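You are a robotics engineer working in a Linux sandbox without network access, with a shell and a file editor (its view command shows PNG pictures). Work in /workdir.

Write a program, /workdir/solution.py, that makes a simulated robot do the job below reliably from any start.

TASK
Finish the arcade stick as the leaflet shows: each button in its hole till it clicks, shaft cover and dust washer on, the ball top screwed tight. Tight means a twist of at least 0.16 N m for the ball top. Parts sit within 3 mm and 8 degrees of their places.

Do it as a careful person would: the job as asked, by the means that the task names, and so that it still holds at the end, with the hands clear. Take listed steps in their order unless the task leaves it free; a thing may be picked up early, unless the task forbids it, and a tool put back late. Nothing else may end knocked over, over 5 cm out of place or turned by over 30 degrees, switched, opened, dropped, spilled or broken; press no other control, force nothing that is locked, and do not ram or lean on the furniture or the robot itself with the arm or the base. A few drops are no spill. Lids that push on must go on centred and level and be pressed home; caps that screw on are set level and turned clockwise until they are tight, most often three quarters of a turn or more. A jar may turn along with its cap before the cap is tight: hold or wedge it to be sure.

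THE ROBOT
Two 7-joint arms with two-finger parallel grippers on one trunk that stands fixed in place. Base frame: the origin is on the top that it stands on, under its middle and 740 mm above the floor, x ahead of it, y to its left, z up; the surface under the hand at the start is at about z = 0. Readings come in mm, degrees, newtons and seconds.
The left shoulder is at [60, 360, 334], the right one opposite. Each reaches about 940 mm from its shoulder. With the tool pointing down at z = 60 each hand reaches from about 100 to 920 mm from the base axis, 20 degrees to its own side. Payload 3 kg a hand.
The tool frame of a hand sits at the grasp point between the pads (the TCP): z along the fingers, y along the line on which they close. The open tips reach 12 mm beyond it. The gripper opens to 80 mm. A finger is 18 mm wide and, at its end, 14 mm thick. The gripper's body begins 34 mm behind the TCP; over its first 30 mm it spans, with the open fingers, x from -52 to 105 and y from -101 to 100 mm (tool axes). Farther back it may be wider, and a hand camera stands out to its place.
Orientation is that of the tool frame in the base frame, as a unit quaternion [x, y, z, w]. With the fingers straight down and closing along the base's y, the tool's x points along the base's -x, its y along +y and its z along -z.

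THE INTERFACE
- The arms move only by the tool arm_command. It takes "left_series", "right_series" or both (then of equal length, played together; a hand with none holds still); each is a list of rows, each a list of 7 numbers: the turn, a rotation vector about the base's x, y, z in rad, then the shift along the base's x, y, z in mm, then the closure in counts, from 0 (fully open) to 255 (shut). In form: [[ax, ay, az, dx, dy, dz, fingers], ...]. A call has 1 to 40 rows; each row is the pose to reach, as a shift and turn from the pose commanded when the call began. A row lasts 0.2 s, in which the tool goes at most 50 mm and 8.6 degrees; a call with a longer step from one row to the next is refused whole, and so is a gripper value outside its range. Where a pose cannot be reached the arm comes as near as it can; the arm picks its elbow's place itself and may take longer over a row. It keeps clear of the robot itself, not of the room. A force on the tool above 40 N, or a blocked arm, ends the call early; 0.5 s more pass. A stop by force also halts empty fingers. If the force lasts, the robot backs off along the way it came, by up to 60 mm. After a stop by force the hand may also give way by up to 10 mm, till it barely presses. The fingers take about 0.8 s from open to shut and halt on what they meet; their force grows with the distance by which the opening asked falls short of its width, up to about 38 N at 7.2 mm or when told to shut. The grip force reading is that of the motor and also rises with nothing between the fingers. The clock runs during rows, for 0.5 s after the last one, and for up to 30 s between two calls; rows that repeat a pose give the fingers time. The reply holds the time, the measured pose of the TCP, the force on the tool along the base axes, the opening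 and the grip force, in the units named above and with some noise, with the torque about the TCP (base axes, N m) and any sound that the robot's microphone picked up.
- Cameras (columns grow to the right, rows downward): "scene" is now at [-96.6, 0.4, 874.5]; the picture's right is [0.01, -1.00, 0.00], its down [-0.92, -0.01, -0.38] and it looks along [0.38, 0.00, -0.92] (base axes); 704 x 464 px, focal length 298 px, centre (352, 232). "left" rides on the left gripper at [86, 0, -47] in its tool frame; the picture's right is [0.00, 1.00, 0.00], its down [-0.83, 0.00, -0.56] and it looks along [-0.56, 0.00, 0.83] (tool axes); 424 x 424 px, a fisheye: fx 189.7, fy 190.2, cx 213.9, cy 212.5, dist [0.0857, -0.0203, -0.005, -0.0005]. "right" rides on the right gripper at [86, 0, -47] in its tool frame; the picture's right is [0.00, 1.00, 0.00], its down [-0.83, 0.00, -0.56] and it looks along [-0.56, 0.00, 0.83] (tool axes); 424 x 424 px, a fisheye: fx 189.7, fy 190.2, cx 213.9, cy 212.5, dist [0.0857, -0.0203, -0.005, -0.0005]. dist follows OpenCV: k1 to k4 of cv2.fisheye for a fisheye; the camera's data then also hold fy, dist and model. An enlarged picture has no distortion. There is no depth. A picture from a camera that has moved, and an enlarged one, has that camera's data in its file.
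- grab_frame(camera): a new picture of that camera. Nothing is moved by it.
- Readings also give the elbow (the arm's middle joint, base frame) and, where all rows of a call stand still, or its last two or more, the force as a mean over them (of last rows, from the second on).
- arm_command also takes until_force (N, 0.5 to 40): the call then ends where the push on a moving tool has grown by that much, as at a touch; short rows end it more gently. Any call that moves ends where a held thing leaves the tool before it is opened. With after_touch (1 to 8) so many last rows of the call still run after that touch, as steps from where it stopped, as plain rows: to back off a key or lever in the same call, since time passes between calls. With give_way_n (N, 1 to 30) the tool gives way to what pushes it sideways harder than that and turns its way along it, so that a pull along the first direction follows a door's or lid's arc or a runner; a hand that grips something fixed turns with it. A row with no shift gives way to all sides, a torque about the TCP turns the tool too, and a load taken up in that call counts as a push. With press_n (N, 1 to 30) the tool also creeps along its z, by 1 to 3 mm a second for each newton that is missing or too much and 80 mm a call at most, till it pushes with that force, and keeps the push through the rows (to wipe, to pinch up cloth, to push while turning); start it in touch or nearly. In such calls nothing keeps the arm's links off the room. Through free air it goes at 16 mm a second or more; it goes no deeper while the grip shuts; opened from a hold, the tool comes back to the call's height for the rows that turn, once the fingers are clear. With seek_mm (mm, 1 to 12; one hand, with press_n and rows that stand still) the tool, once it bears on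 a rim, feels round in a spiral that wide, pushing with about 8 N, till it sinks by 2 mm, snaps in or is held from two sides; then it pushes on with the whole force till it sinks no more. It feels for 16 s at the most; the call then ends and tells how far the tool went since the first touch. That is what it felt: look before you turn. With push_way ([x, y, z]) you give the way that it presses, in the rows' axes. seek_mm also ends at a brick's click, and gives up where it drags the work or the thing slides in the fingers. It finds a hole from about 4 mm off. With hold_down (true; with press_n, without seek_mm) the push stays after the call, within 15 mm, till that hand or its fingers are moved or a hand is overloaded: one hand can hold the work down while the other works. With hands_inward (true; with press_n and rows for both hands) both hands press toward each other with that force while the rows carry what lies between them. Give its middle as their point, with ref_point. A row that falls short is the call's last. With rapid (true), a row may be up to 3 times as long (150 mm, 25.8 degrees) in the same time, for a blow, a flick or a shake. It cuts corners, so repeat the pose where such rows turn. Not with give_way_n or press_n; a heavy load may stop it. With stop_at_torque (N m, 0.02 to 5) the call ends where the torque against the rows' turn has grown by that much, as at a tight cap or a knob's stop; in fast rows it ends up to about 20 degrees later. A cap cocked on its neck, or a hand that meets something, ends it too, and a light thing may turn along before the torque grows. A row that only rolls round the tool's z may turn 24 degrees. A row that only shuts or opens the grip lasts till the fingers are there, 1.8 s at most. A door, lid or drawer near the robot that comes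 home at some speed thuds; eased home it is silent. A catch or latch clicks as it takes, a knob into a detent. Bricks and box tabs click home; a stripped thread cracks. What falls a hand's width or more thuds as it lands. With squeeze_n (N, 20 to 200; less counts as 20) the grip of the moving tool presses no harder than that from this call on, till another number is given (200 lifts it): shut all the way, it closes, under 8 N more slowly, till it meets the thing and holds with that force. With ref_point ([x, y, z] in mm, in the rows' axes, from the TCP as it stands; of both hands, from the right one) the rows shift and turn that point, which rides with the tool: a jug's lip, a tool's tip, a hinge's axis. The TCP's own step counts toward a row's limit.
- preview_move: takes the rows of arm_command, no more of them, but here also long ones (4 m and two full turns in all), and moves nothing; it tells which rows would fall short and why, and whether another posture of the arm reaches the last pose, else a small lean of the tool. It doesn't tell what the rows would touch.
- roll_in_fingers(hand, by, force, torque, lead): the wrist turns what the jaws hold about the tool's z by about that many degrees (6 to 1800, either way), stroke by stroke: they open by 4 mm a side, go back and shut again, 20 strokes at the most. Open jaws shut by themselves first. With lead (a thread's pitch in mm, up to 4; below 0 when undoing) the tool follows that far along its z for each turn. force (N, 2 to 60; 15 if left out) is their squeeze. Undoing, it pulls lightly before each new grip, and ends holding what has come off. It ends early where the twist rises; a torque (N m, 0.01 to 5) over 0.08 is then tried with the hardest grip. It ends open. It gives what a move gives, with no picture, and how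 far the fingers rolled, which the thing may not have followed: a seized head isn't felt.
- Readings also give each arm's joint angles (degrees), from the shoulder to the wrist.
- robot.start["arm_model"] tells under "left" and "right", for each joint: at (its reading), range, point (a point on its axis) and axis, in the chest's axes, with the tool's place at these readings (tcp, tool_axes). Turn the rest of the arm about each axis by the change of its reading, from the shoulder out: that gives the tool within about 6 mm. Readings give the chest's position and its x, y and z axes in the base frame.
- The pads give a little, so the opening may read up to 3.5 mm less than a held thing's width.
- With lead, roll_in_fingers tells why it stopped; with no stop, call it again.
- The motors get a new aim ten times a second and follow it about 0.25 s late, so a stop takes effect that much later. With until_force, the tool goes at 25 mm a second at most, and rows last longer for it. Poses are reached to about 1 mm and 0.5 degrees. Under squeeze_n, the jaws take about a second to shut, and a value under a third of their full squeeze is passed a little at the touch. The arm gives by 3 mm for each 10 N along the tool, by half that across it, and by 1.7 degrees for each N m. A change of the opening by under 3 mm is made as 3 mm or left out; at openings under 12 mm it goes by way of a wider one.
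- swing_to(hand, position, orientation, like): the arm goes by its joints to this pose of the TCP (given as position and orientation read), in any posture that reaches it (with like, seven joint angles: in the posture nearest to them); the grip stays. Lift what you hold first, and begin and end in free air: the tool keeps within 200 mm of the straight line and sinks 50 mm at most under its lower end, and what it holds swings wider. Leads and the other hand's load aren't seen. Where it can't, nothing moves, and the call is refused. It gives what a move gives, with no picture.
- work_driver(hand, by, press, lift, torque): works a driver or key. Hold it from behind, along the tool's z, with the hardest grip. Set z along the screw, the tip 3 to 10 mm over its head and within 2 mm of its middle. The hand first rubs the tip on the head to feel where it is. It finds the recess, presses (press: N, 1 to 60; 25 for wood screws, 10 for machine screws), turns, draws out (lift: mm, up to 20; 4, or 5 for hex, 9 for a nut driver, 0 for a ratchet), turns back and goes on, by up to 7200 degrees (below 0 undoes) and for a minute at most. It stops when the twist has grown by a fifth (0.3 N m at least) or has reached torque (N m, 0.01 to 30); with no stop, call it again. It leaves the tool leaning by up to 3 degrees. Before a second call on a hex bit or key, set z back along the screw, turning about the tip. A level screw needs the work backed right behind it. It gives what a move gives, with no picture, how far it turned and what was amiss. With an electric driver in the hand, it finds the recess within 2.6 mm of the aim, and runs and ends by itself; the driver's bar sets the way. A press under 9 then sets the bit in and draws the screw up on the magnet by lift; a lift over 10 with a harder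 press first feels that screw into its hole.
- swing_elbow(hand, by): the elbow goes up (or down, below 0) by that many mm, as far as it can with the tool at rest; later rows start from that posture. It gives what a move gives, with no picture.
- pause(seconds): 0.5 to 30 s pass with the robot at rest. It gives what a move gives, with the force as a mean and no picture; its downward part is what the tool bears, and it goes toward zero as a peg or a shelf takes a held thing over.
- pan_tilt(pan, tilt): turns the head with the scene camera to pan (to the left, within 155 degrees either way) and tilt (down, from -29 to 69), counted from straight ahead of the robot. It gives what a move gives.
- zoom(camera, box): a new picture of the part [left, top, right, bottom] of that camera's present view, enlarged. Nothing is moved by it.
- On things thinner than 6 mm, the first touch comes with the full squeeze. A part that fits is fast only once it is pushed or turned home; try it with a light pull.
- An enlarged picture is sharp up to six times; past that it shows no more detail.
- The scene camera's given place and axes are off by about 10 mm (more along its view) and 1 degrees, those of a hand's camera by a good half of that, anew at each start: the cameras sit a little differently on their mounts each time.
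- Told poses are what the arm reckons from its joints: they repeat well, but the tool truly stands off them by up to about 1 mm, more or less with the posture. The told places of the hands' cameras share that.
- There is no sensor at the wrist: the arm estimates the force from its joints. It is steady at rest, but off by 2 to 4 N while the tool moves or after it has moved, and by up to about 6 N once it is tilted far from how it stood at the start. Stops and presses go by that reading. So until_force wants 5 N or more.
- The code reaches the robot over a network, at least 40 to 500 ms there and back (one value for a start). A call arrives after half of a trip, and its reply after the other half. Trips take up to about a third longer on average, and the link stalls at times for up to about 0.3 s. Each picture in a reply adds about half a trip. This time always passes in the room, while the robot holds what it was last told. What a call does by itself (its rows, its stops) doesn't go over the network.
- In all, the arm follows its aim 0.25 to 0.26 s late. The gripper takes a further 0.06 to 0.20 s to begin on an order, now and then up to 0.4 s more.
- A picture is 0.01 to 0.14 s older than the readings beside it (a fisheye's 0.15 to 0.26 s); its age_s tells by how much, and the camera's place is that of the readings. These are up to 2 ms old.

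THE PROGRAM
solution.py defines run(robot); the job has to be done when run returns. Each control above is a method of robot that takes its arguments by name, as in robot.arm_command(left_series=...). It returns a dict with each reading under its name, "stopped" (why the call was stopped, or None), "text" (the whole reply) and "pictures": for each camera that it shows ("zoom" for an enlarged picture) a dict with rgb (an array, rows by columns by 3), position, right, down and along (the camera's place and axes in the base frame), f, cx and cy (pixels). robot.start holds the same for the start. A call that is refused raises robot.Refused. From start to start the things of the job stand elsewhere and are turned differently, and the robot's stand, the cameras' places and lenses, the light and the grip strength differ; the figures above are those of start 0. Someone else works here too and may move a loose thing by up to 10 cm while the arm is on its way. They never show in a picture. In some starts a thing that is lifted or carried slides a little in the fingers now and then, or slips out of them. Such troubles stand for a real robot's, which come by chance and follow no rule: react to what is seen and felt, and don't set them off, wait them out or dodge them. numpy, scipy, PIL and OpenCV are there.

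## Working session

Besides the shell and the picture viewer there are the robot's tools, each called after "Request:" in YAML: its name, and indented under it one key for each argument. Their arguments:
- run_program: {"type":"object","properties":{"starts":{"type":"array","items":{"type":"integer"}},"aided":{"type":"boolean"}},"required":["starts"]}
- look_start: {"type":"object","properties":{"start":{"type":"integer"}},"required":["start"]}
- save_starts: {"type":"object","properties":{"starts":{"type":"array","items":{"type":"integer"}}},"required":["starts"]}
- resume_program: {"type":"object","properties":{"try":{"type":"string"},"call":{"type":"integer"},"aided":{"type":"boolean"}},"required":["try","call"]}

Start 0 reads:
time_s: 0.0
left_position: [611.0, 262.2, 351.3]
left_orientation: [0.0, 1.0, 0.0, 0.0]
left_force: [0.0, 0.0, 0.0]
left_ft_torque: [0.0, 0.0, 0.0]
left_gripper_width: 80.1
left_finger_force: 0.0
left_joint angles: [4.8, 1.2, 5.3, 114.1, -0.1, 64.7, 10.2]
left_elbow: [148.0, 344.9, 648.0]
right_position: [489.2, -230.8, 338.2]
right_orientation: [0.0, 1.0, 0.0, 0.0]
right_force: [0.0, 0.0, 0.0]
right_ft_torque: [0.0, 0.0, 0.0]
right_gripper_width: 80.1
right_finger_force: 0.1
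right_joint angles: [7.6, -17.5, 8.6, 136.4, 2.9, 60.9, 14.4]
right_elbow: [41.0, -349.8, 659.8]
chest position: [-0.0, -0.0, 333.8]
chest axes: [[1.0, 0.0, 0.0], [0.0, 1.0, 0.0], [0.0, 0.0, 1.0]]
head pan, tilt: [0.4, 67.5]
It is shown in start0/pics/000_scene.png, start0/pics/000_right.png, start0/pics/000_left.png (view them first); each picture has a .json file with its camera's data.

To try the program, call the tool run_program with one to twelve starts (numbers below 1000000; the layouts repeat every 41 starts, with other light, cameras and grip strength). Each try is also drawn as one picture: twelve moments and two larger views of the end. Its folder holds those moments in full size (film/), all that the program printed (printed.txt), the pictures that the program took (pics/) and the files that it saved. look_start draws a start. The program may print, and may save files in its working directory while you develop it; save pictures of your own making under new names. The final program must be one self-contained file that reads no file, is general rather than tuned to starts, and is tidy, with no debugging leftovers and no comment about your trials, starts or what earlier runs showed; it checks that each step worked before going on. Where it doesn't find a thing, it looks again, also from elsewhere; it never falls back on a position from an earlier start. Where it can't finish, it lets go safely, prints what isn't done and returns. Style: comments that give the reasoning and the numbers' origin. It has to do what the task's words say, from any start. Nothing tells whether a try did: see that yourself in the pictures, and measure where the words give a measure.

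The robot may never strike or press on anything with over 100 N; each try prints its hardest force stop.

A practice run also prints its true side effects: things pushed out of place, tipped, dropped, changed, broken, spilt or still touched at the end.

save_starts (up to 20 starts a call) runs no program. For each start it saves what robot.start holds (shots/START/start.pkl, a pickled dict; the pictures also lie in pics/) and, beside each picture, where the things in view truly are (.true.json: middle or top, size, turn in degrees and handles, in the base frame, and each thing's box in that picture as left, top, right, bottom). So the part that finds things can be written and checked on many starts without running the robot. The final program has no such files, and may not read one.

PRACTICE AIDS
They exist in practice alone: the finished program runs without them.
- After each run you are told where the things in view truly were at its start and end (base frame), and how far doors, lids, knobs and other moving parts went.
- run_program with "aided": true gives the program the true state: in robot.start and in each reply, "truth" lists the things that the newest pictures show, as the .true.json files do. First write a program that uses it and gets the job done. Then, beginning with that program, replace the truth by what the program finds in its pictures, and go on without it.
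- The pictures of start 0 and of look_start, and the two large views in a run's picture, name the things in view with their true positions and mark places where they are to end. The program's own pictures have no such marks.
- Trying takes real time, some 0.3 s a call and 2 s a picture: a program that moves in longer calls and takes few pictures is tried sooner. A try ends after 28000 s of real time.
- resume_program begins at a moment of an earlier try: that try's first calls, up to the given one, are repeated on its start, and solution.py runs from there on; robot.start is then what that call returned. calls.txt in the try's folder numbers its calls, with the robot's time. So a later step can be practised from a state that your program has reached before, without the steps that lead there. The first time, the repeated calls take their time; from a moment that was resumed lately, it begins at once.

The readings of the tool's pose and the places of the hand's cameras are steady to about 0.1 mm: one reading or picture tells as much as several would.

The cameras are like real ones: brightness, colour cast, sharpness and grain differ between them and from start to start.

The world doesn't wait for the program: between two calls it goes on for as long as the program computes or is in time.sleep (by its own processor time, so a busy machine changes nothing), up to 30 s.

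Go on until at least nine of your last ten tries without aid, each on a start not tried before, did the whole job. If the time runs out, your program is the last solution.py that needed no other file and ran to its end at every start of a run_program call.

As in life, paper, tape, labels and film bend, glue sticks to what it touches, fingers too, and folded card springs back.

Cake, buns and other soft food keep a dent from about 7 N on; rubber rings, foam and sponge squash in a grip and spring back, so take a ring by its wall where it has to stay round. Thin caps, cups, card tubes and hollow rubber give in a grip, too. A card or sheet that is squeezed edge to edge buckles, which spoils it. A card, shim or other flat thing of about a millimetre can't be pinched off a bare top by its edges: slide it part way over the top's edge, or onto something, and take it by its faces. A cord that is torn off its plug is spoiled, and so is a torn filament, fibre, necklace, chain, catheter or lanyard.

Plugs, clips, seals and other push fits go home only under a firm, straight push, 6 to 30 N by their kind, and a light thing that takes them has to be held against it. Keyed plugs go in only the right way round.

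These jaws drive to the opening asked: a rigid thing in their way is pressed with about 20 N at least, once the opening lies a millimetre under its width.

```bash
cd /workdir; ls -laR . | head -50; cat start0/pics/*.json; nproc; python3 --version; pip list 2>/dev/null
```

```text
.:
total 16
drwxr-xr-x  4 agent agent 4096 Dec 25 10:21 .
drwxr-xr-x 22 root  root  4096 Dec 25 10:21 ..
drwxr-xr-x  2 agent agent 4096 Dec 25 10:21 pics
drwxr-xr-x  3 agent agent 4096 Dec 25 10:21 start0

./pics:
total 8
drwxr-xr-x 2 agent agent 4096 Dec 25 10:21 .
drwxr-xr-x 4 agent agent 4096 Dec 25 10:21 ..

./start0:
total 12
drwxr-xr-x 3 agent agent 4096 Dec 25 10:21 .
drwxr-xr-x 4 agent agent 4096 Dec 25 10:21 ..
drwxr-xr-x 2 agent agent 4096 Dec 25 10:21 pics

./start0/pics:
total 936
drwxr-xr-x 2 agent agent   4096 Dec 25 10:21 .
drwxr-xr-x 3 agent agent   4096 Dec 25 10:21 ..
-rw-r--r-- 1 agent agent    269 Jan  1  1970 000_left.json
-rw-r--r-- 1 agent agent 253044 Jan  1  1970 000_left.png
-rw-r--r-- 1 agent agent    272 Jan  1  1970 000_right.json
-rw-r--r-- 1 agent agent 262682 Jan  1  1970 000_right.png
-rw-r--r-- 1 agent agent    190 Jan  1  1970 000_scene.json
-rw-r--r-- 1 agent agent 415954 Jan  1  1970 000_scene.png
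{"position": [525.8, 262.2, 398.6], "right": [0.0008, 1.0, 0.0008], "down": [0.8274, -0.0011, 0.5616], "along": [0.5616, 0.0001, -0.8274], "f": 189.7, "cx": 213.9, "cy": 212.5, "fy": 190.2, "dist": [0.0857, -0.0203, -0.005, -0.0005], "model": "fisheye", "age_s": 0.211}{"position": [403.3, -230.7, 385.7], "right": [0.0009, 1.0, -0.0001], "down": [0.8273, -0.0006, 0.5617], "along": [0.5617, -0.0005, -0.8273], "f": 189.7, "cx": 213.9, "cy": 212.5, "fy": 190.2, "dist": [0.0857, -0.0203, -0.005, -0.0005], "model": "fisheye", "age_s": 0.173}{"position": [-96.6, 0.4, 874.5], "right": [0.0069, -1.0, 0.0], "down": [-0.9239, -0.0064, -0.3827], "along": [0.3827, 0.0027, -0.9239], "f": 298.0, "cx": 352.0, "cy": 232.0, "age_s": 0.027}2
Python 3.13.15
```

View /workdir/start0/pics/000_scene.png

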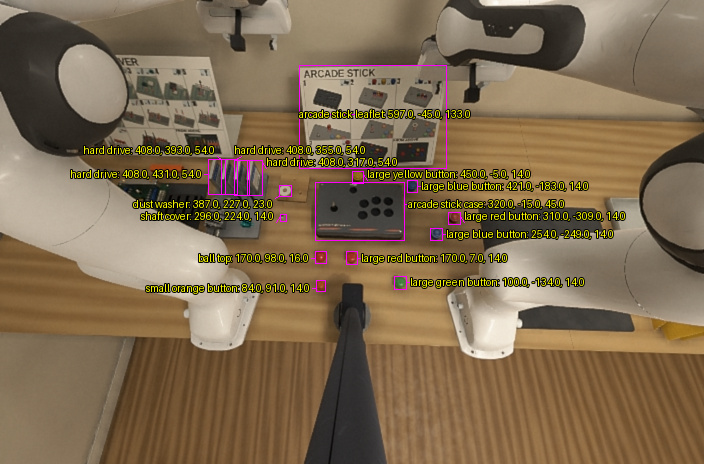

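View /workdir/start0/pics/000_right.png

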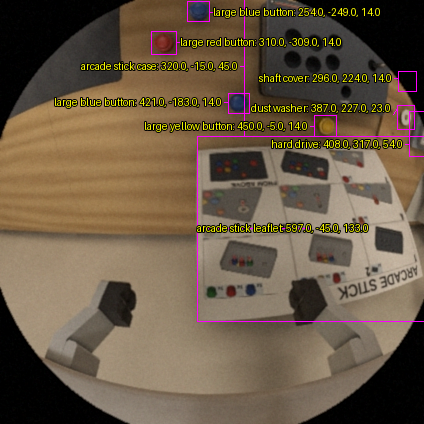

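View /workdir/start0/pics/000_left.png

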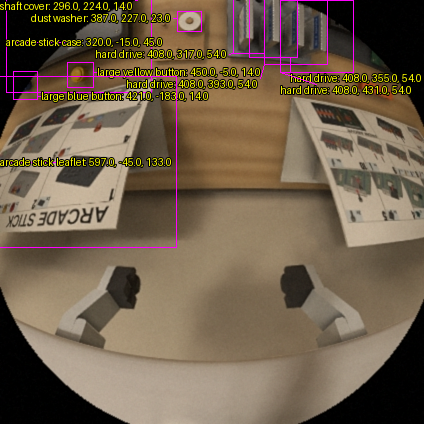

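```bash
cd /workdir; cat > solution.py <<'EOF'
import numpy as np, pickle
from PIL import Image
def run(robot):
    s=robot.start
    for k,v in s.items():
        if k not in('pictures',): print(k, v)
    for box in ([290,55,460,180],[300,170,420,250],[260,165,320,235],[300,240,420,300],[295,60,375,120],[365,60,450,120],[295,110,375,175],[365,110,450,175]):
        r=robot.zoom(camera='scene',box=box)
        print(r['text'])
        p=r['pictures']['zoom']; print({k:(v if k!='rgb' else v.shape) for k,v in p.items()})
EOF
```

```text
(no output)
```

Request:
run_program:
  starts: [0]
  aided: true

```text
start 0: the program ran to its end; ended at 1 s after 8 calls; force stops 0; side effects: none; picture: runs/001_start0/film.png
truly, at the start (base frame, mm): arcade stick case middle [320.0, -15.0, 45.0], turned -90.0 degrees; shaft cover middle [296.0, 224.0, 14.0], turned -127.0 degrees; dust washer middle [387.0, 227.0, 23.0], turned -93.0 degrees; large blue button middle [421.0, -183.0, 14.0], turned 77.0 degrees; large yellow button middle [450.0, -5.0, 14.0], turned -53.0 degrees; large red button middle [310.0, -309.0, 14.0], turned 80.0 degrees; large green button middle [100.0, -134.0, 14.0], turned -18.0 degrees; large red button middle [170.0, 7.0, 14.0], turned 39.0 degrees; large blue button middle [254.0, -249.0, 14.0], turned 54.0 degrees; small orange button middle [84.0, 91.0, 14.0], turned 175.0 degrees; ball top middle [170.0, 98.0, 16.0], turned 23.0 degrees; arcade stick leaflet middle [597.0, -45.0, 133.0], turned -87.0 degrees; hard drive middle [408.0, 317.0, 54.0], turned -90.0 degrees; hard drive middle [408.0, 355.0, 54.0], turned -90.0 degrees; hard drive middle [408.0, 393.0, 54.0], turned -90.0 degrees; hard drive middle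 [408.0, 431.0, 54.0], turned -90.0 degrees
truly, at the end (base frame, mm): arcade stick case middle [320.0, -15.0, 45.0], turned -90.0 degrees; shaft cover middle [296.0, 224.0, 14.0], turned -127.0 degrees; dust washer middle [387.0, 227.0, 23.0], turned -93.0 degrees; large blue button middle [421.0, -183.0, 14.0], turned 77.0 degrees; large yellow button middle [450.0, -5.0, 14.0], turned -53.0 degrees; large red button middle [310.0, -309.0, 14.0], turned 80.0 degrees; large green button middle [100.0, -134.0, 14.0], turned -18.0 degrees; large red button middle [170.0, 7.0, 14.0], turned 39.0 degrees; large blue button middle [254.0, -249.0, 14.0], turned 54.0 degrees; small orange button middle [84.0, 91.0, 14.0], turned 175.0 degrees; ball top middle [170.0, 98.0, 16.0], turned 23.0 degrees; arcade stick leaflet middle [597.0, -45.0, 133.0], turned -87.0 degrees; hard drive middle [408.0, 317.0, 54.0], turned -90.0 degrees; hard drive middle [408.0, 355.0, 54.0], turned -90.0 degrees; hard drive middle [408.0, 393.0, 54.0], turned -90.0 degrees; hard drive middle [408.0, 431.0, 54.0], turned -90.0 degrees
 an f, cx and cy of its own
{'position': array([-9.660e+01,  4.000e-01,  8.745e+02]), 'right': array([ 0.0069, -1.    ,  0.    ]), 'down': array([-0.9239, -0.0064, -0.3827]), 'along': array([ 0.3827,  0.0027, -0.9239]), 'f': 1106.2, 'cx': 266.6, 'cy': 657.0, 'age_s': 0.044, 'rgb': (464, 704, 3)}
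5.80 times; it has an f, cx and cy of its own
{'position': array([-9.660e+01,  4.000e-01,  8.745e+02]), 'right': array([ 0.0069, -1.    ,  0.    ]), 'down': array([-0.9239, -0.0064, -0.3827]), 'along': array([ 0.3827,  0.0027, -0.9239]), 'f': 1728.4, 'cx': 305.6, 'cy': 359.6, 'age_s': 0.03, 'rgb': (464, 704, 3)}
6.63 times; it has an f, cx and cy of its own
{'position': array([-9.660e+01,  4.000e-01,  8.745e+02]), 'right': array([ 0.0069, -1.    ,  0.    ]), 'down': array([-0.9239, -0.0064, -0.3827]), 'along': array([ 0.3827,  0.0027, -0.9239]), 'f': 1975.3, 'cx': 763.0, 'cy': 444.1, 'age_s': 0.04, 'rgb': (464, 704, 3)}
5.87 times; it has an f, cx and cy of its own
{'position': array([-9.660e+01,  4.000e-01,  8.745e+02]), 'right': array([ 0.0069, -1.    ,  0.    ]), 'down': array([-0.9239, -0.0064, -0.3827]), 'along': array([ 0.3827,  0.0027, -0.9239]), 'f': 1748.2, 'cx': 305.1, 'cy': 9.1, 'age_s': 0.027, 'rgb': (464, 704, 3)}
7.73 times; it has an f, cx and cy of its own
{'position': array([-9.660e+01,  4.000e-01,  8.745e+02]), 'right': array([ 0.0069, -1.    ,  0.    ]), 'down': array([-0.9239, -0.0064, -0.3827]), 'along': array([ 0.3827,  0.0027, -0.9239]), 'f': 2304.5, 'cx': 483.5, 'cy': 1330.1, 'age_s': 0.036, 'rgb': (464, 704, 3)}
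7.73 times; it has an f, cx and cy of its own
{'position': array([-9.660e+01,  4.000e-01,  8.745e+02]), 'right': array([ 0.0069, -1.    ,  0.    ]), 'down': array([-0.9239, -0.0064, -0.3827]), 'along': array([ 0.3827,  0.0027, -0.9239]), 'f': 2304.5, 'cx': -77.2, 'cy': 1330.1, 'age_s': 0.023, 'rgb': (464, 704, 3)}
7.14 times; it has an f, cx and cy of its own
{'position': array([-9.660e+01,  4.000e-01,  8.745e+02]), 'right': array([ 0.0069, -1.    ,  0.    ]), 'down': array([-0.9239, -0.0064, -0.3827]), 'along': array([ 0.3827,  0.0027, -0.9239]), 'f': 2127.2, 'cx': 473.4, 'cy': 870.9, 'age_s': 0.043, 'rgb': (464, 704, 3)}
7.14 times; it has an f, cx and cy of its own
{'position': array([-9.660e+01,  4.000e-01,  8.745e+02]), 'right': array([ 0.0069, -1.    ,  0.    ]), 'down': array([-0.9239, -0.0064, -0.3827]), 'along': array([ 0.3827,  0.0027, -0.9239]), 'f': 2127.2, 'cx': -44.2, 'cy': 870.9, 'age_s': 0.029, 'rgb': (464, 704, 3)}
```

Request:
save_starts:
  starts: [0,1,2,3,4,5,6,7,8,9,10,11,12,13,14,15,16,17,18,19]

```text
shots/0: start.pkl, pics/000_scene.true.json, pics/000_right.true.json, pics/000_left.true.json
shots/1: start.pkl, pics/000_scene.true.json, pics/000_right.true.json, pics/000_left.true.json
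shots/2: start.pkl, pics/000_scene.true.json, pics/000_right.true.json, pics/000_left.true.json
shots/3: start.pkl, pics/000_scene.true.json, pics/000_right.true.json, pics/000_left.true.json
shots/4: start.pkl, pics/000_scene.true.json, pics/000_right.true.json, pics/000_left.true.json
shots/5: start.pkl, pics/000_scene.true.json, pics/000_right.true.json, pics/000_left.true.json
shots/6: start.pkl, pics/000_scene.true.json, pics/000_right.true.json, pics/000_left.true.json
shots/7: start.pkl, pics/000_scene.true.json, pics/000_right.true.json, pics/000_left.true.json
shots/8: start.pkl, pics/000_scene.true.json, pics/000_right.true.json, pics/000_left.true.json
shots/9: start.pkl, pics/000_scene.true.json, pics/000_right.true.json, pics/000_left.true.json
shots/10: start.pkl, pics/000_scene.true.json, pics/000_right.true.json, pics/000_left.true.json
shots/11: start.pkl, pics/000_scene.true.json, pics/000_right.true.json, pics/000_left.true.json
shots/12: start.pkl, pics/000_scene.true.json, pics/000_right.true.json, pics/000_left.true.json
shots/13: start.pkl, pics/000_scene.true.json, pics/000_right.true.json, pics/000_left.true.json
shots/14: start.pkl, pics/000_scene.true.json, pics/000_right.true.json, pics/000_left.true.json
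shots/15: start.pkl, pics/000_scene.true.json, pics/000_right.true.json, pics/000_left.true.json
shots/16: start.pkl, pics/000_scene.true.json, pics/000_right.true.json, pics/000_left.true.json
shots/17: start.pkl, pics/000_scene.true.json, pics/000_right.true.json, pics/000_left.true.json
shots/18: start.pkl, pics/000_scene.true.json, pics/000_right.true.json, pics/000_left.true.json
shots/19: start.pkl, pics/000_scene.true.json, pics/000_right.true.json, pics/000_left.true.json
```

```bash
cd /workdir; ls -R runs/001_start0 | head -60; head -c 9000 runs/001_start0/printed.txt; cat runs/001_start0/calls.txt; cat shots/0/pics/000_scene.true.json
```

```text
runs/001_start0:
calls.txt
film
film.png
pics
printed.txt
solution.py

runs/001_start0/film:
00_0s.png
01_0s.png
02_0s.png
03_0s.png
04_0s.png
05_0s.png
06_1s.png
07_1s.png
08_1s.png
09_1s.png
10_1s.png
11_1s.png

runs/001_start0/pics:
000_left.json
000_left.png
000_right.json
000_right.png
000_scene.json
000_scene.png
001_zoom.json
001_zoom.png
002_zoom.json
002_zoom.png
003_zoom.json
003_zoom.png
004_zoom.json
004_zoom.png
005_zoom.json
005_zoom.png
006_zoom.json
006_zoom.png
007_zoom.json
007_zoom.png
008_zoom.json
008_zoom.png
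stopped None
text time_s: 0.0
left_position: [611.0, 262.2, 351.3]
left_orientation: [0.0, 1.0, 0.0, 0.0]
left_force: [0.0, 0.0, 0.0]
left_ft_torque: [0.0, 0.0, 0.0]
left_gripper_width: 80.1
left_finger_force: 0.0
left_joint angles: [4.8, 1.2, 5.3, 114.1, -0.1, 64.7, 10.2]
left_elbow: [148.0, 344.9, 648.0]
right_position: [489.2, -230.8, 338.2]
right_orientation: [0.0, 1.0, 0.0, 0.0]
right_force: [0.0, 0.0, 0.0]
right_ft_torque: [0.0, 0.0, 0.0]
right_gripper_width: 80.1
right_finger_force: 0.1
right_joint angles: [7.6, -17.5, 8.6, 136.4, 2.9, 60.9, 14.4]
right_elbow: [41.0, -349.8, 659.8]
chest position: [-0.0, -0.0, 333.8]
chest axes: [[1.0, 0.0, 0.0], [0.0, 1.0, 0.0], [0.0, 0.0, 1.0]]
head pan, tilt: [0.4, 67.5]
time_s 0.0
left_position [611.0, 262.2, 351.3]
left_orientation [0.0, 1.0, 0.0, 0.0]
left_force [0.0, 0.0, 0.0]
left_ft_torque [0.0, 0.0, 0.0]
left_gripper_width 80.1
left_finger_force 0.0
left_joint angles [4.8, 1.2, 5.3, 114.1, -0.1, 64.7, 10.2]
left_elbow [148.0, 344.9, 648.0]
right_position [489.2, -230.8, 338.2]
right_orientation [0.0, 1.0, 0.0, 0.0]
right_force [0.0, 0.0, 0.0]
right_ft_torque [0.0, 0.0, 0.0]
right_gripper_width 80.1
right_finger_force 0.1
right_joint angles [7.6, -17.5, 8.6, 136.4, 2.9, 60.9, 14.4]
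right_elbow [41.0, -349.8, 659.8]
chest position [-0.0, -0.0, 333.8]
chest axes [[1.0, 0.0, 0.0], [0.0, 1.0, 0.0], [0.0, 0.0, 1.0]]
head pan, tilt [0.4, 67.5]
truth [{'name': 'arcade stick case', 'centre': [320.0, -15.0, 45.0], 'size': [264.0, 174.0, 89.0], 'yaw': -90.0, 'tilt': 0, 'foot_top_z': [0.0, 89.0]}, {'name': 'shaft cover', 'centre': [296.0, 224.0, 14.0], 'size': [13.0, 13.0, 27.0], 'yaw': -127.0, 'tilt': 0, 'foot_top_z': [0.0, 27.0]}, {'name': 'dust washer', 'centre': [387.0, 227.0, 23.0], 'size': [38.0, 38.0, 2.0], 'yaw': -93.0, 'tilt': 0, 'foot_top_z': [22.0, 24.0]}, {'name': 'large blue button', 'centre': [421.0, -183.0, 14.0], 'size': [33.0, 33.0, 29.0], 'yaw': 77.0, 'tilt': 0, 'foot_top_z': [0.0, 29.0]}, {'name': 'large yellow button', 'centre': [450.0, -5.0, 14.0], 'size': [33.0, 33.0, 29.0], 'yaw': -53.0, 'tilt': 0, 'foot_top_z': [0.0, 29.0]}, {'name': 'large red button', 'centre': [310.0, -309.0, 14.0], 'size': [33.0, 33.0, 29.0], 'yaw': 80.0, 'tilt': 0, 'foot_top_z': [0.0, 29.0]}, {'name': 'large green button', 'centre': [100.0, -134.0, 14.0], 'size': [33.0, 33.0, 29.0], 'yaw': -18.0, 'tilt': 0, 'foot_top_z': [0.0, 29.0]}, {'name': 'large red button', 'centre': [170.0, 7.0, 14.0], 'size': [33.0, 33.0, 29.0], 'yaw': 39.0, 'tilt': 0, 'foot_top_z': [0.0, 29.0]}, {'name': 'large blue button', 'centre': [254.0, -249.0, 14.0], 'size': [33.0, 33.0, 29.0], 'yaw': 54.0, 'tilt': 0, 'foot_top_z': [0.0, 29.0]}, {'name': 'small orange button', 'centre': [84.0, 91.0, 14.0], 'size': [27.0, 27.0, 29.0], 'yaw': 175.0, 'tilt': 0, 'foot_top_z': [0.0, 29.0]}, {'name': 'ball top', 'centre': [170.0, 98.0, 16.0], 'size': [35.0, 35.0, 33.0], 'yaw': 23.0, 'tilt': 0, 'foot_top_z': [0.0, 33.0]}, {'name': 'arcade stick leaflet', 'centre': [597.0, -45.0, 133.0], 'size': [420.0, 193.0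, 265.0], 'yaw': -87.0, 'tilt': 0, 'foot_top_z': [0.0, 265.0]}, {'name': 'hard drive', 'centre': [408.0, 317.0, 54.0], 'size': [10.0, 70.0, 100.0], 'yaw': -90.0, 'tilt': 0, 'foot_top_z': [4.0, 104.0]}, {'name': 'hard drive', 'centre': [408.0, 355.0, 54.0], 'size': [10.0, 70.0, 100.0], 'yaw': -90.0, 'tilt': 0, 'foot_top_z': [4.0, 104.0]}, {'name': 'hard drive', 'centre': [408.0, 393.0, 54.0], 'size': [10.0, 70.0, 100.0], 'yaw': -90.0, 'tilt': 0, 'foot_top_z': [4.0, 104.0]}, {'name': 'hard drive', 'centre': [408.0, 431.0, 54.0], 'size': [10.0, 70.0, 100.0], 'yaw': -90.0, 'tilt': 0, 'foot_top_z': [4.0, 104.0]}]
arm_model {'left': {'at': [4.79, 1.22, 5.31, 114.13, -0.13, 64.67, 10.15], 'range': [[-164.0, 164.0], [-99.0, 99.0], [-164.0, 164.0], [6.0, 174.0], [-164.0, 164.0], [-33.0, 179.0], [-209.0, 119.0]], 'point': [[60.0, 360.0, 0.0], [60.0, 360.0, 0.0], [66.7, 359.4, 316.0], [147.9, 345.0, 314.2], [524.3, 277.8, 224.4], [524.3, 277.8, 224.4], [610.9, 262.3, 117.4]], 'axis': [[0.0, 0.0, -1.0], [0.0834, 0.9965, 0.0], [-0.0212, 0.0018, -0.9998], [0.1753, 0.9845, -0.002], [-0.8896, 0.1592, 0.4281], [0.1762, 0.9844, 0.0], [0.0003, -0.0001, 1.0]], 'slides': [False, False, False, False, False, False, False], 'tcp': [610.9, 262.3, 17.4], 'tool_axes': [[-1.0, -0.0001, 0.0003], [-0.0001, 1.0, 0.0001], [-0.0003, 0.0001, -1.0]]}, 'right': {'at': [7.55, -17.53, 8.65, 136.45, 2.95, 60.94, 14.37], 'range': [[-164.0, 164.0], [-99.0, 99.0], [-164.0, 164.0], [6.0, 174.0], [-164.0, 164.0], [-33.0, 179.0], [-209.0, 119.0]], 'point': [[60.0, -360.0, 0.0], [60.0, -360.0, 0.0], [-34.3, -372.5, 301.4], [41.1, -350.0, 325.9], [404.0, -252.7, 211.3], [404.0, -252.7, 211.3], [489.2, -230.9, 104.3]], 'axis': [[0.0, 0.0, 1.0], [-0.1314, 0.9913, 0.0], [-0.2986, -0.0396, 0.9536], [-0.272, 0.9612, -0.0453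], [0.8467, 0.2167, -0.4859], [-0.2482, 0.9687, -0.0004], [-0.0001, -0.0004, -1.0]], 'slides': [False, False, False, False, False, False, False], 'tcp': [489.2, -230.9, 4.3], 'tool_axes': [[-1.0, 0.0, 0.0001], [0.0, 1.0, -0.0004], [-0.0001, -0.0004, -1.0]]}}
3.71 times; it has an f, cx and cy of its own
{'position': array([-9.660e+01,  4.000e-01,  8.745e+02]), 'right': array([ 0.0069, -1.    ,  0.    ]), 'down': array([-0.9239, -0.0064, -0.3827]), 'along': array([ 0.3827,  0.0027, -0.9239]), 'f': 1106.2, 'cx': 266.6, 'cy': 657.0, 'age_s': 0.044, 'rgb': (464, 704, 3)}
5.80 times; it has an f, cx and cy of its own
{'position': array([-9.660e+01,  4.000e-01,  8.745e+02]), 'right': array([ 0.0069, -1.    ,  0.    ]), 'down': array([-0.9239, -0.0064, -0.3827]), 'along': array([ 0.3827,  0.0027, -0.9239]), 'f': 1728.4, 'cx': 305.6, 'cy': 359.6, 'age_s': 0.03, 'rgb': (464, 704, 3)}
6.63 times; it has an f, cx and cy of its own
{'position': array([-9.660e+01,  4.000e-01,  8.745e+02]), 'right': array([ 0.0069, -1.    ,  0.    ]), 'down': array([-0.9239, -0.0064, -0.3827]), 'along': array([ 0.3827,  0.0027, -0.9239]), 'f': 1975.3, 'cx': 763.0, 'cy': 444.1, 'age_s': 0.04, 'rgb': (464, 704, 3)}
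5.87 times; it has an f, cx and cy of its own
{'position': array([-9.660e+01,  4.000e-01,  8.745e+02]), 'right': array([ 0.0069, -1.    ,  0.    ]), 'down': array([-0.9239, -0.0064, -0.3827]), 'along': array([ 0.3827,  0.0027, -0.9239]), 'f': 1748.2, 'cx': 305.1, 'cy': 9.1, 'age_s': 0.027, 'rgb': (464, 704, 3)}
7.73 times; it has an f, cx and cy of its own
{'position': array([-9.660e+01,  4.000e-01,  8.745e+02]), 'right': array([ 0.0069, -1.    ,  0.    ]), 'down': array([-0.9239, -0.0064, -0.3827]), 'along': array([ 0.3827,  0.0027, -0.9239]), 'f': 2304.5, 'cx': 483.5, 'cy': 1330.1, 'age_s': 0.036, 'rgb': (464, 704, 3)}
7.73 times; it has an f, cx and cy of its own
{'position': array([-9.660e+01,  4.000e-01,  8.745e+02]), 'right': array([ 0.0069, -1.    ,  0.    ]), 'down': array([-0.9239, -0.0064, -0.3827]), 'along': array([ 0.3827,  0.0027, -0.9239]), 'f': 2304.5, 'cx': -77.2, 'cy': 1330.1, 'age_s': 0.023, 'rgb': (464, 704, 3)}
7.14 times; it has an f, cx and cy of its own
{'position': array([-9.660e+01,  4.000e-01,  8.745e+02]), 'right': array([ 0.0069, -1.    ,  0.    ]), 'down': array([-0.9239, -0.0064, -0.3827]), 'along': array([ 0.3827,  0.0027, -0.9239]), 'f': 2127.2, 'cx': 473.4, 'cy': 870.9, 'age_s': 0.043, 'rgb': (464, 704, 3)}
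7.14 times; it has an f, cx and cy of its own
{'position': array([-9.660e+01,  4.000e-01,  8.745e+02]), 'right': array([ 0.0069, -1.    ,  0.    ]), 'down': array([-0.9239, -0.0064, -0.3827]), 'along': array([ 0.3827,  0.0027, -0.9239]), 'f': 2127.2, 'cx': -44.2, 'cy': 870.9, 'age_s': 0.029, 'rgb': (464, 704, 3)}
1 0.1 s zoom
2 0.2 s zoom
3 0.3 s zoom
4 0.4 s zoom
5 0.5 s zoom
6 0.6 s zoom
7 0.8 s zoom
8 0.9 s zoom
{"time_s": 0.0, "things": [{"name": "arcade stick case", "centre": [320.0, -15.0, 45.0], "size": [264.0, 174.0, 89.0], "yaw": -90.0, "tilt": 0, "foot_top_z": [0.0, 89.0], "box": [315, 182, 404, 240]}, {"name": "shaft cover", "centre": [296.0, 224.0, 14.0], "size": [13.0, 13.0, 27.0], "yaw": -127.0, "tilt": 0, "foot_top_z": [0.0, 27.0], "box": [280, 214, 286, 221]}, {"name": "dust washer", "centre": [387.0, 227.0, 23.0], "size": [38.0, 38.0, 2.0], "yaw": -93.0, "tilt": 0, "foot_top_z": [22.0, 24.0], "box": [279, 185, 291, 196]}, {"name": "large blue button", "centre": [421.0, -183.0, 14.0], "size": [33.0, 33.0, 29.0], "yaw": 77.0, "tilt": 0, "foot_top_z": [0.0, 29.0], "box": [407, 180, 417, 192]}, {"name": "large yellow button", "centre": [450.0, -5.0, 14.0], "size": [33.0, 33.0, 29.0], "yaw": -53.0, "tilt": 0, "foot_top_z": [0.0, 29.0], "box": [352, 171, 363, 183]}, {"name": "large red button", "centre": [310.0, -309.0, 14.0], "size": [33.0, 33.0, 29.0], "yaw": 80.0, "tilt": 0, "foot_top_z": [0.0, 29.0], "box": [448, 212, 460, 224]}, {"name": "large green button", "centre": [100.0, -134.0, 14.0], "size": [33.0, 33.0, 29.0], "yaw": -18.0, "tilt": 0, "foot_top_z": [0.0, 29.0], "box": [394, 276, 406, 289]}, {"name": "large red button", "centre": [170.0, 7.0, 14.0], "size": [33.0, 33.0, 29.0], "yaw": 39.0, "tilt": 0, "foot_top_z": [0.0, 29.0], "box": [346, 251, 357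, 264]}, {"name": "large blue button", "centre": [254.0, -249.0, 14.0], "size": [33.0, 33.0, 29.0], "yaw": 54.0, "tilt": 0, "foot_top_z": [0.0, 29.0], "box": [430, 228, 442, 240]}, {"name": "small orange button", "centre": [84.0, 91.0, 14.0], "size": [27.0, 27.0, 29.0], "yaw": 175.0, "tilt": 0, "foot_top_z": [0.0, 29.0], "box": [316, 280, 325, 291]}, {"name": "ball top", "centre": [170.0, 98.0, 16.0], "size": [35.0, 35.0, 33.0], "yaw": 23.0, "tilt": 0, "foot_top_z": [0.0, 33.0], "box": [315, 251, 326, 263]}, {"name": "arcade stick leaflet", "centre": [597.0, -45.0, 133.0], "size": [420.0, 193.0, 265.0], "yaw": -87.0, "tilt": 0, "foot_top_z": [0.0, 265.0], "box": [299, 65, 446, 168]}, {"name": "hard drive", "centre": [408.0, 317.0, 54.0], "size": [10.0, 70.0, 100.0], "yaw": -90.0, "tilt": 0, "foot_top_z": [4.0, 104.0], "box": [247, 160, 262, 195]}, {"name": "hard drive", "centre": [408.0, 355.0, 54.0], "size": [10.0, 70.0, 100.0], "yaw": -90.0, "tilt": 0, "foot_top_z": [4.0, 104.0], "box": [234, 160, 249, 195]}, {"name": "hard drive", "centre": [408.0, 393.0, 54.0], "size": [10.0, 70.0, 100.0], "yaw": -90.0, "tilt": 0, "foot_top_z": [4.0, 104.0], "box": [221, 159, 237, 194]}, {"name": "hard drive", "centre": [408.0, 431.0, 54.0], "size": [10.0, 70.0, 100.0], "yaw": -90.0, "tilt": 0, "foot_top_z": [4.0, 104.0], "box": [208, 159, 225, 194]}]}
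```

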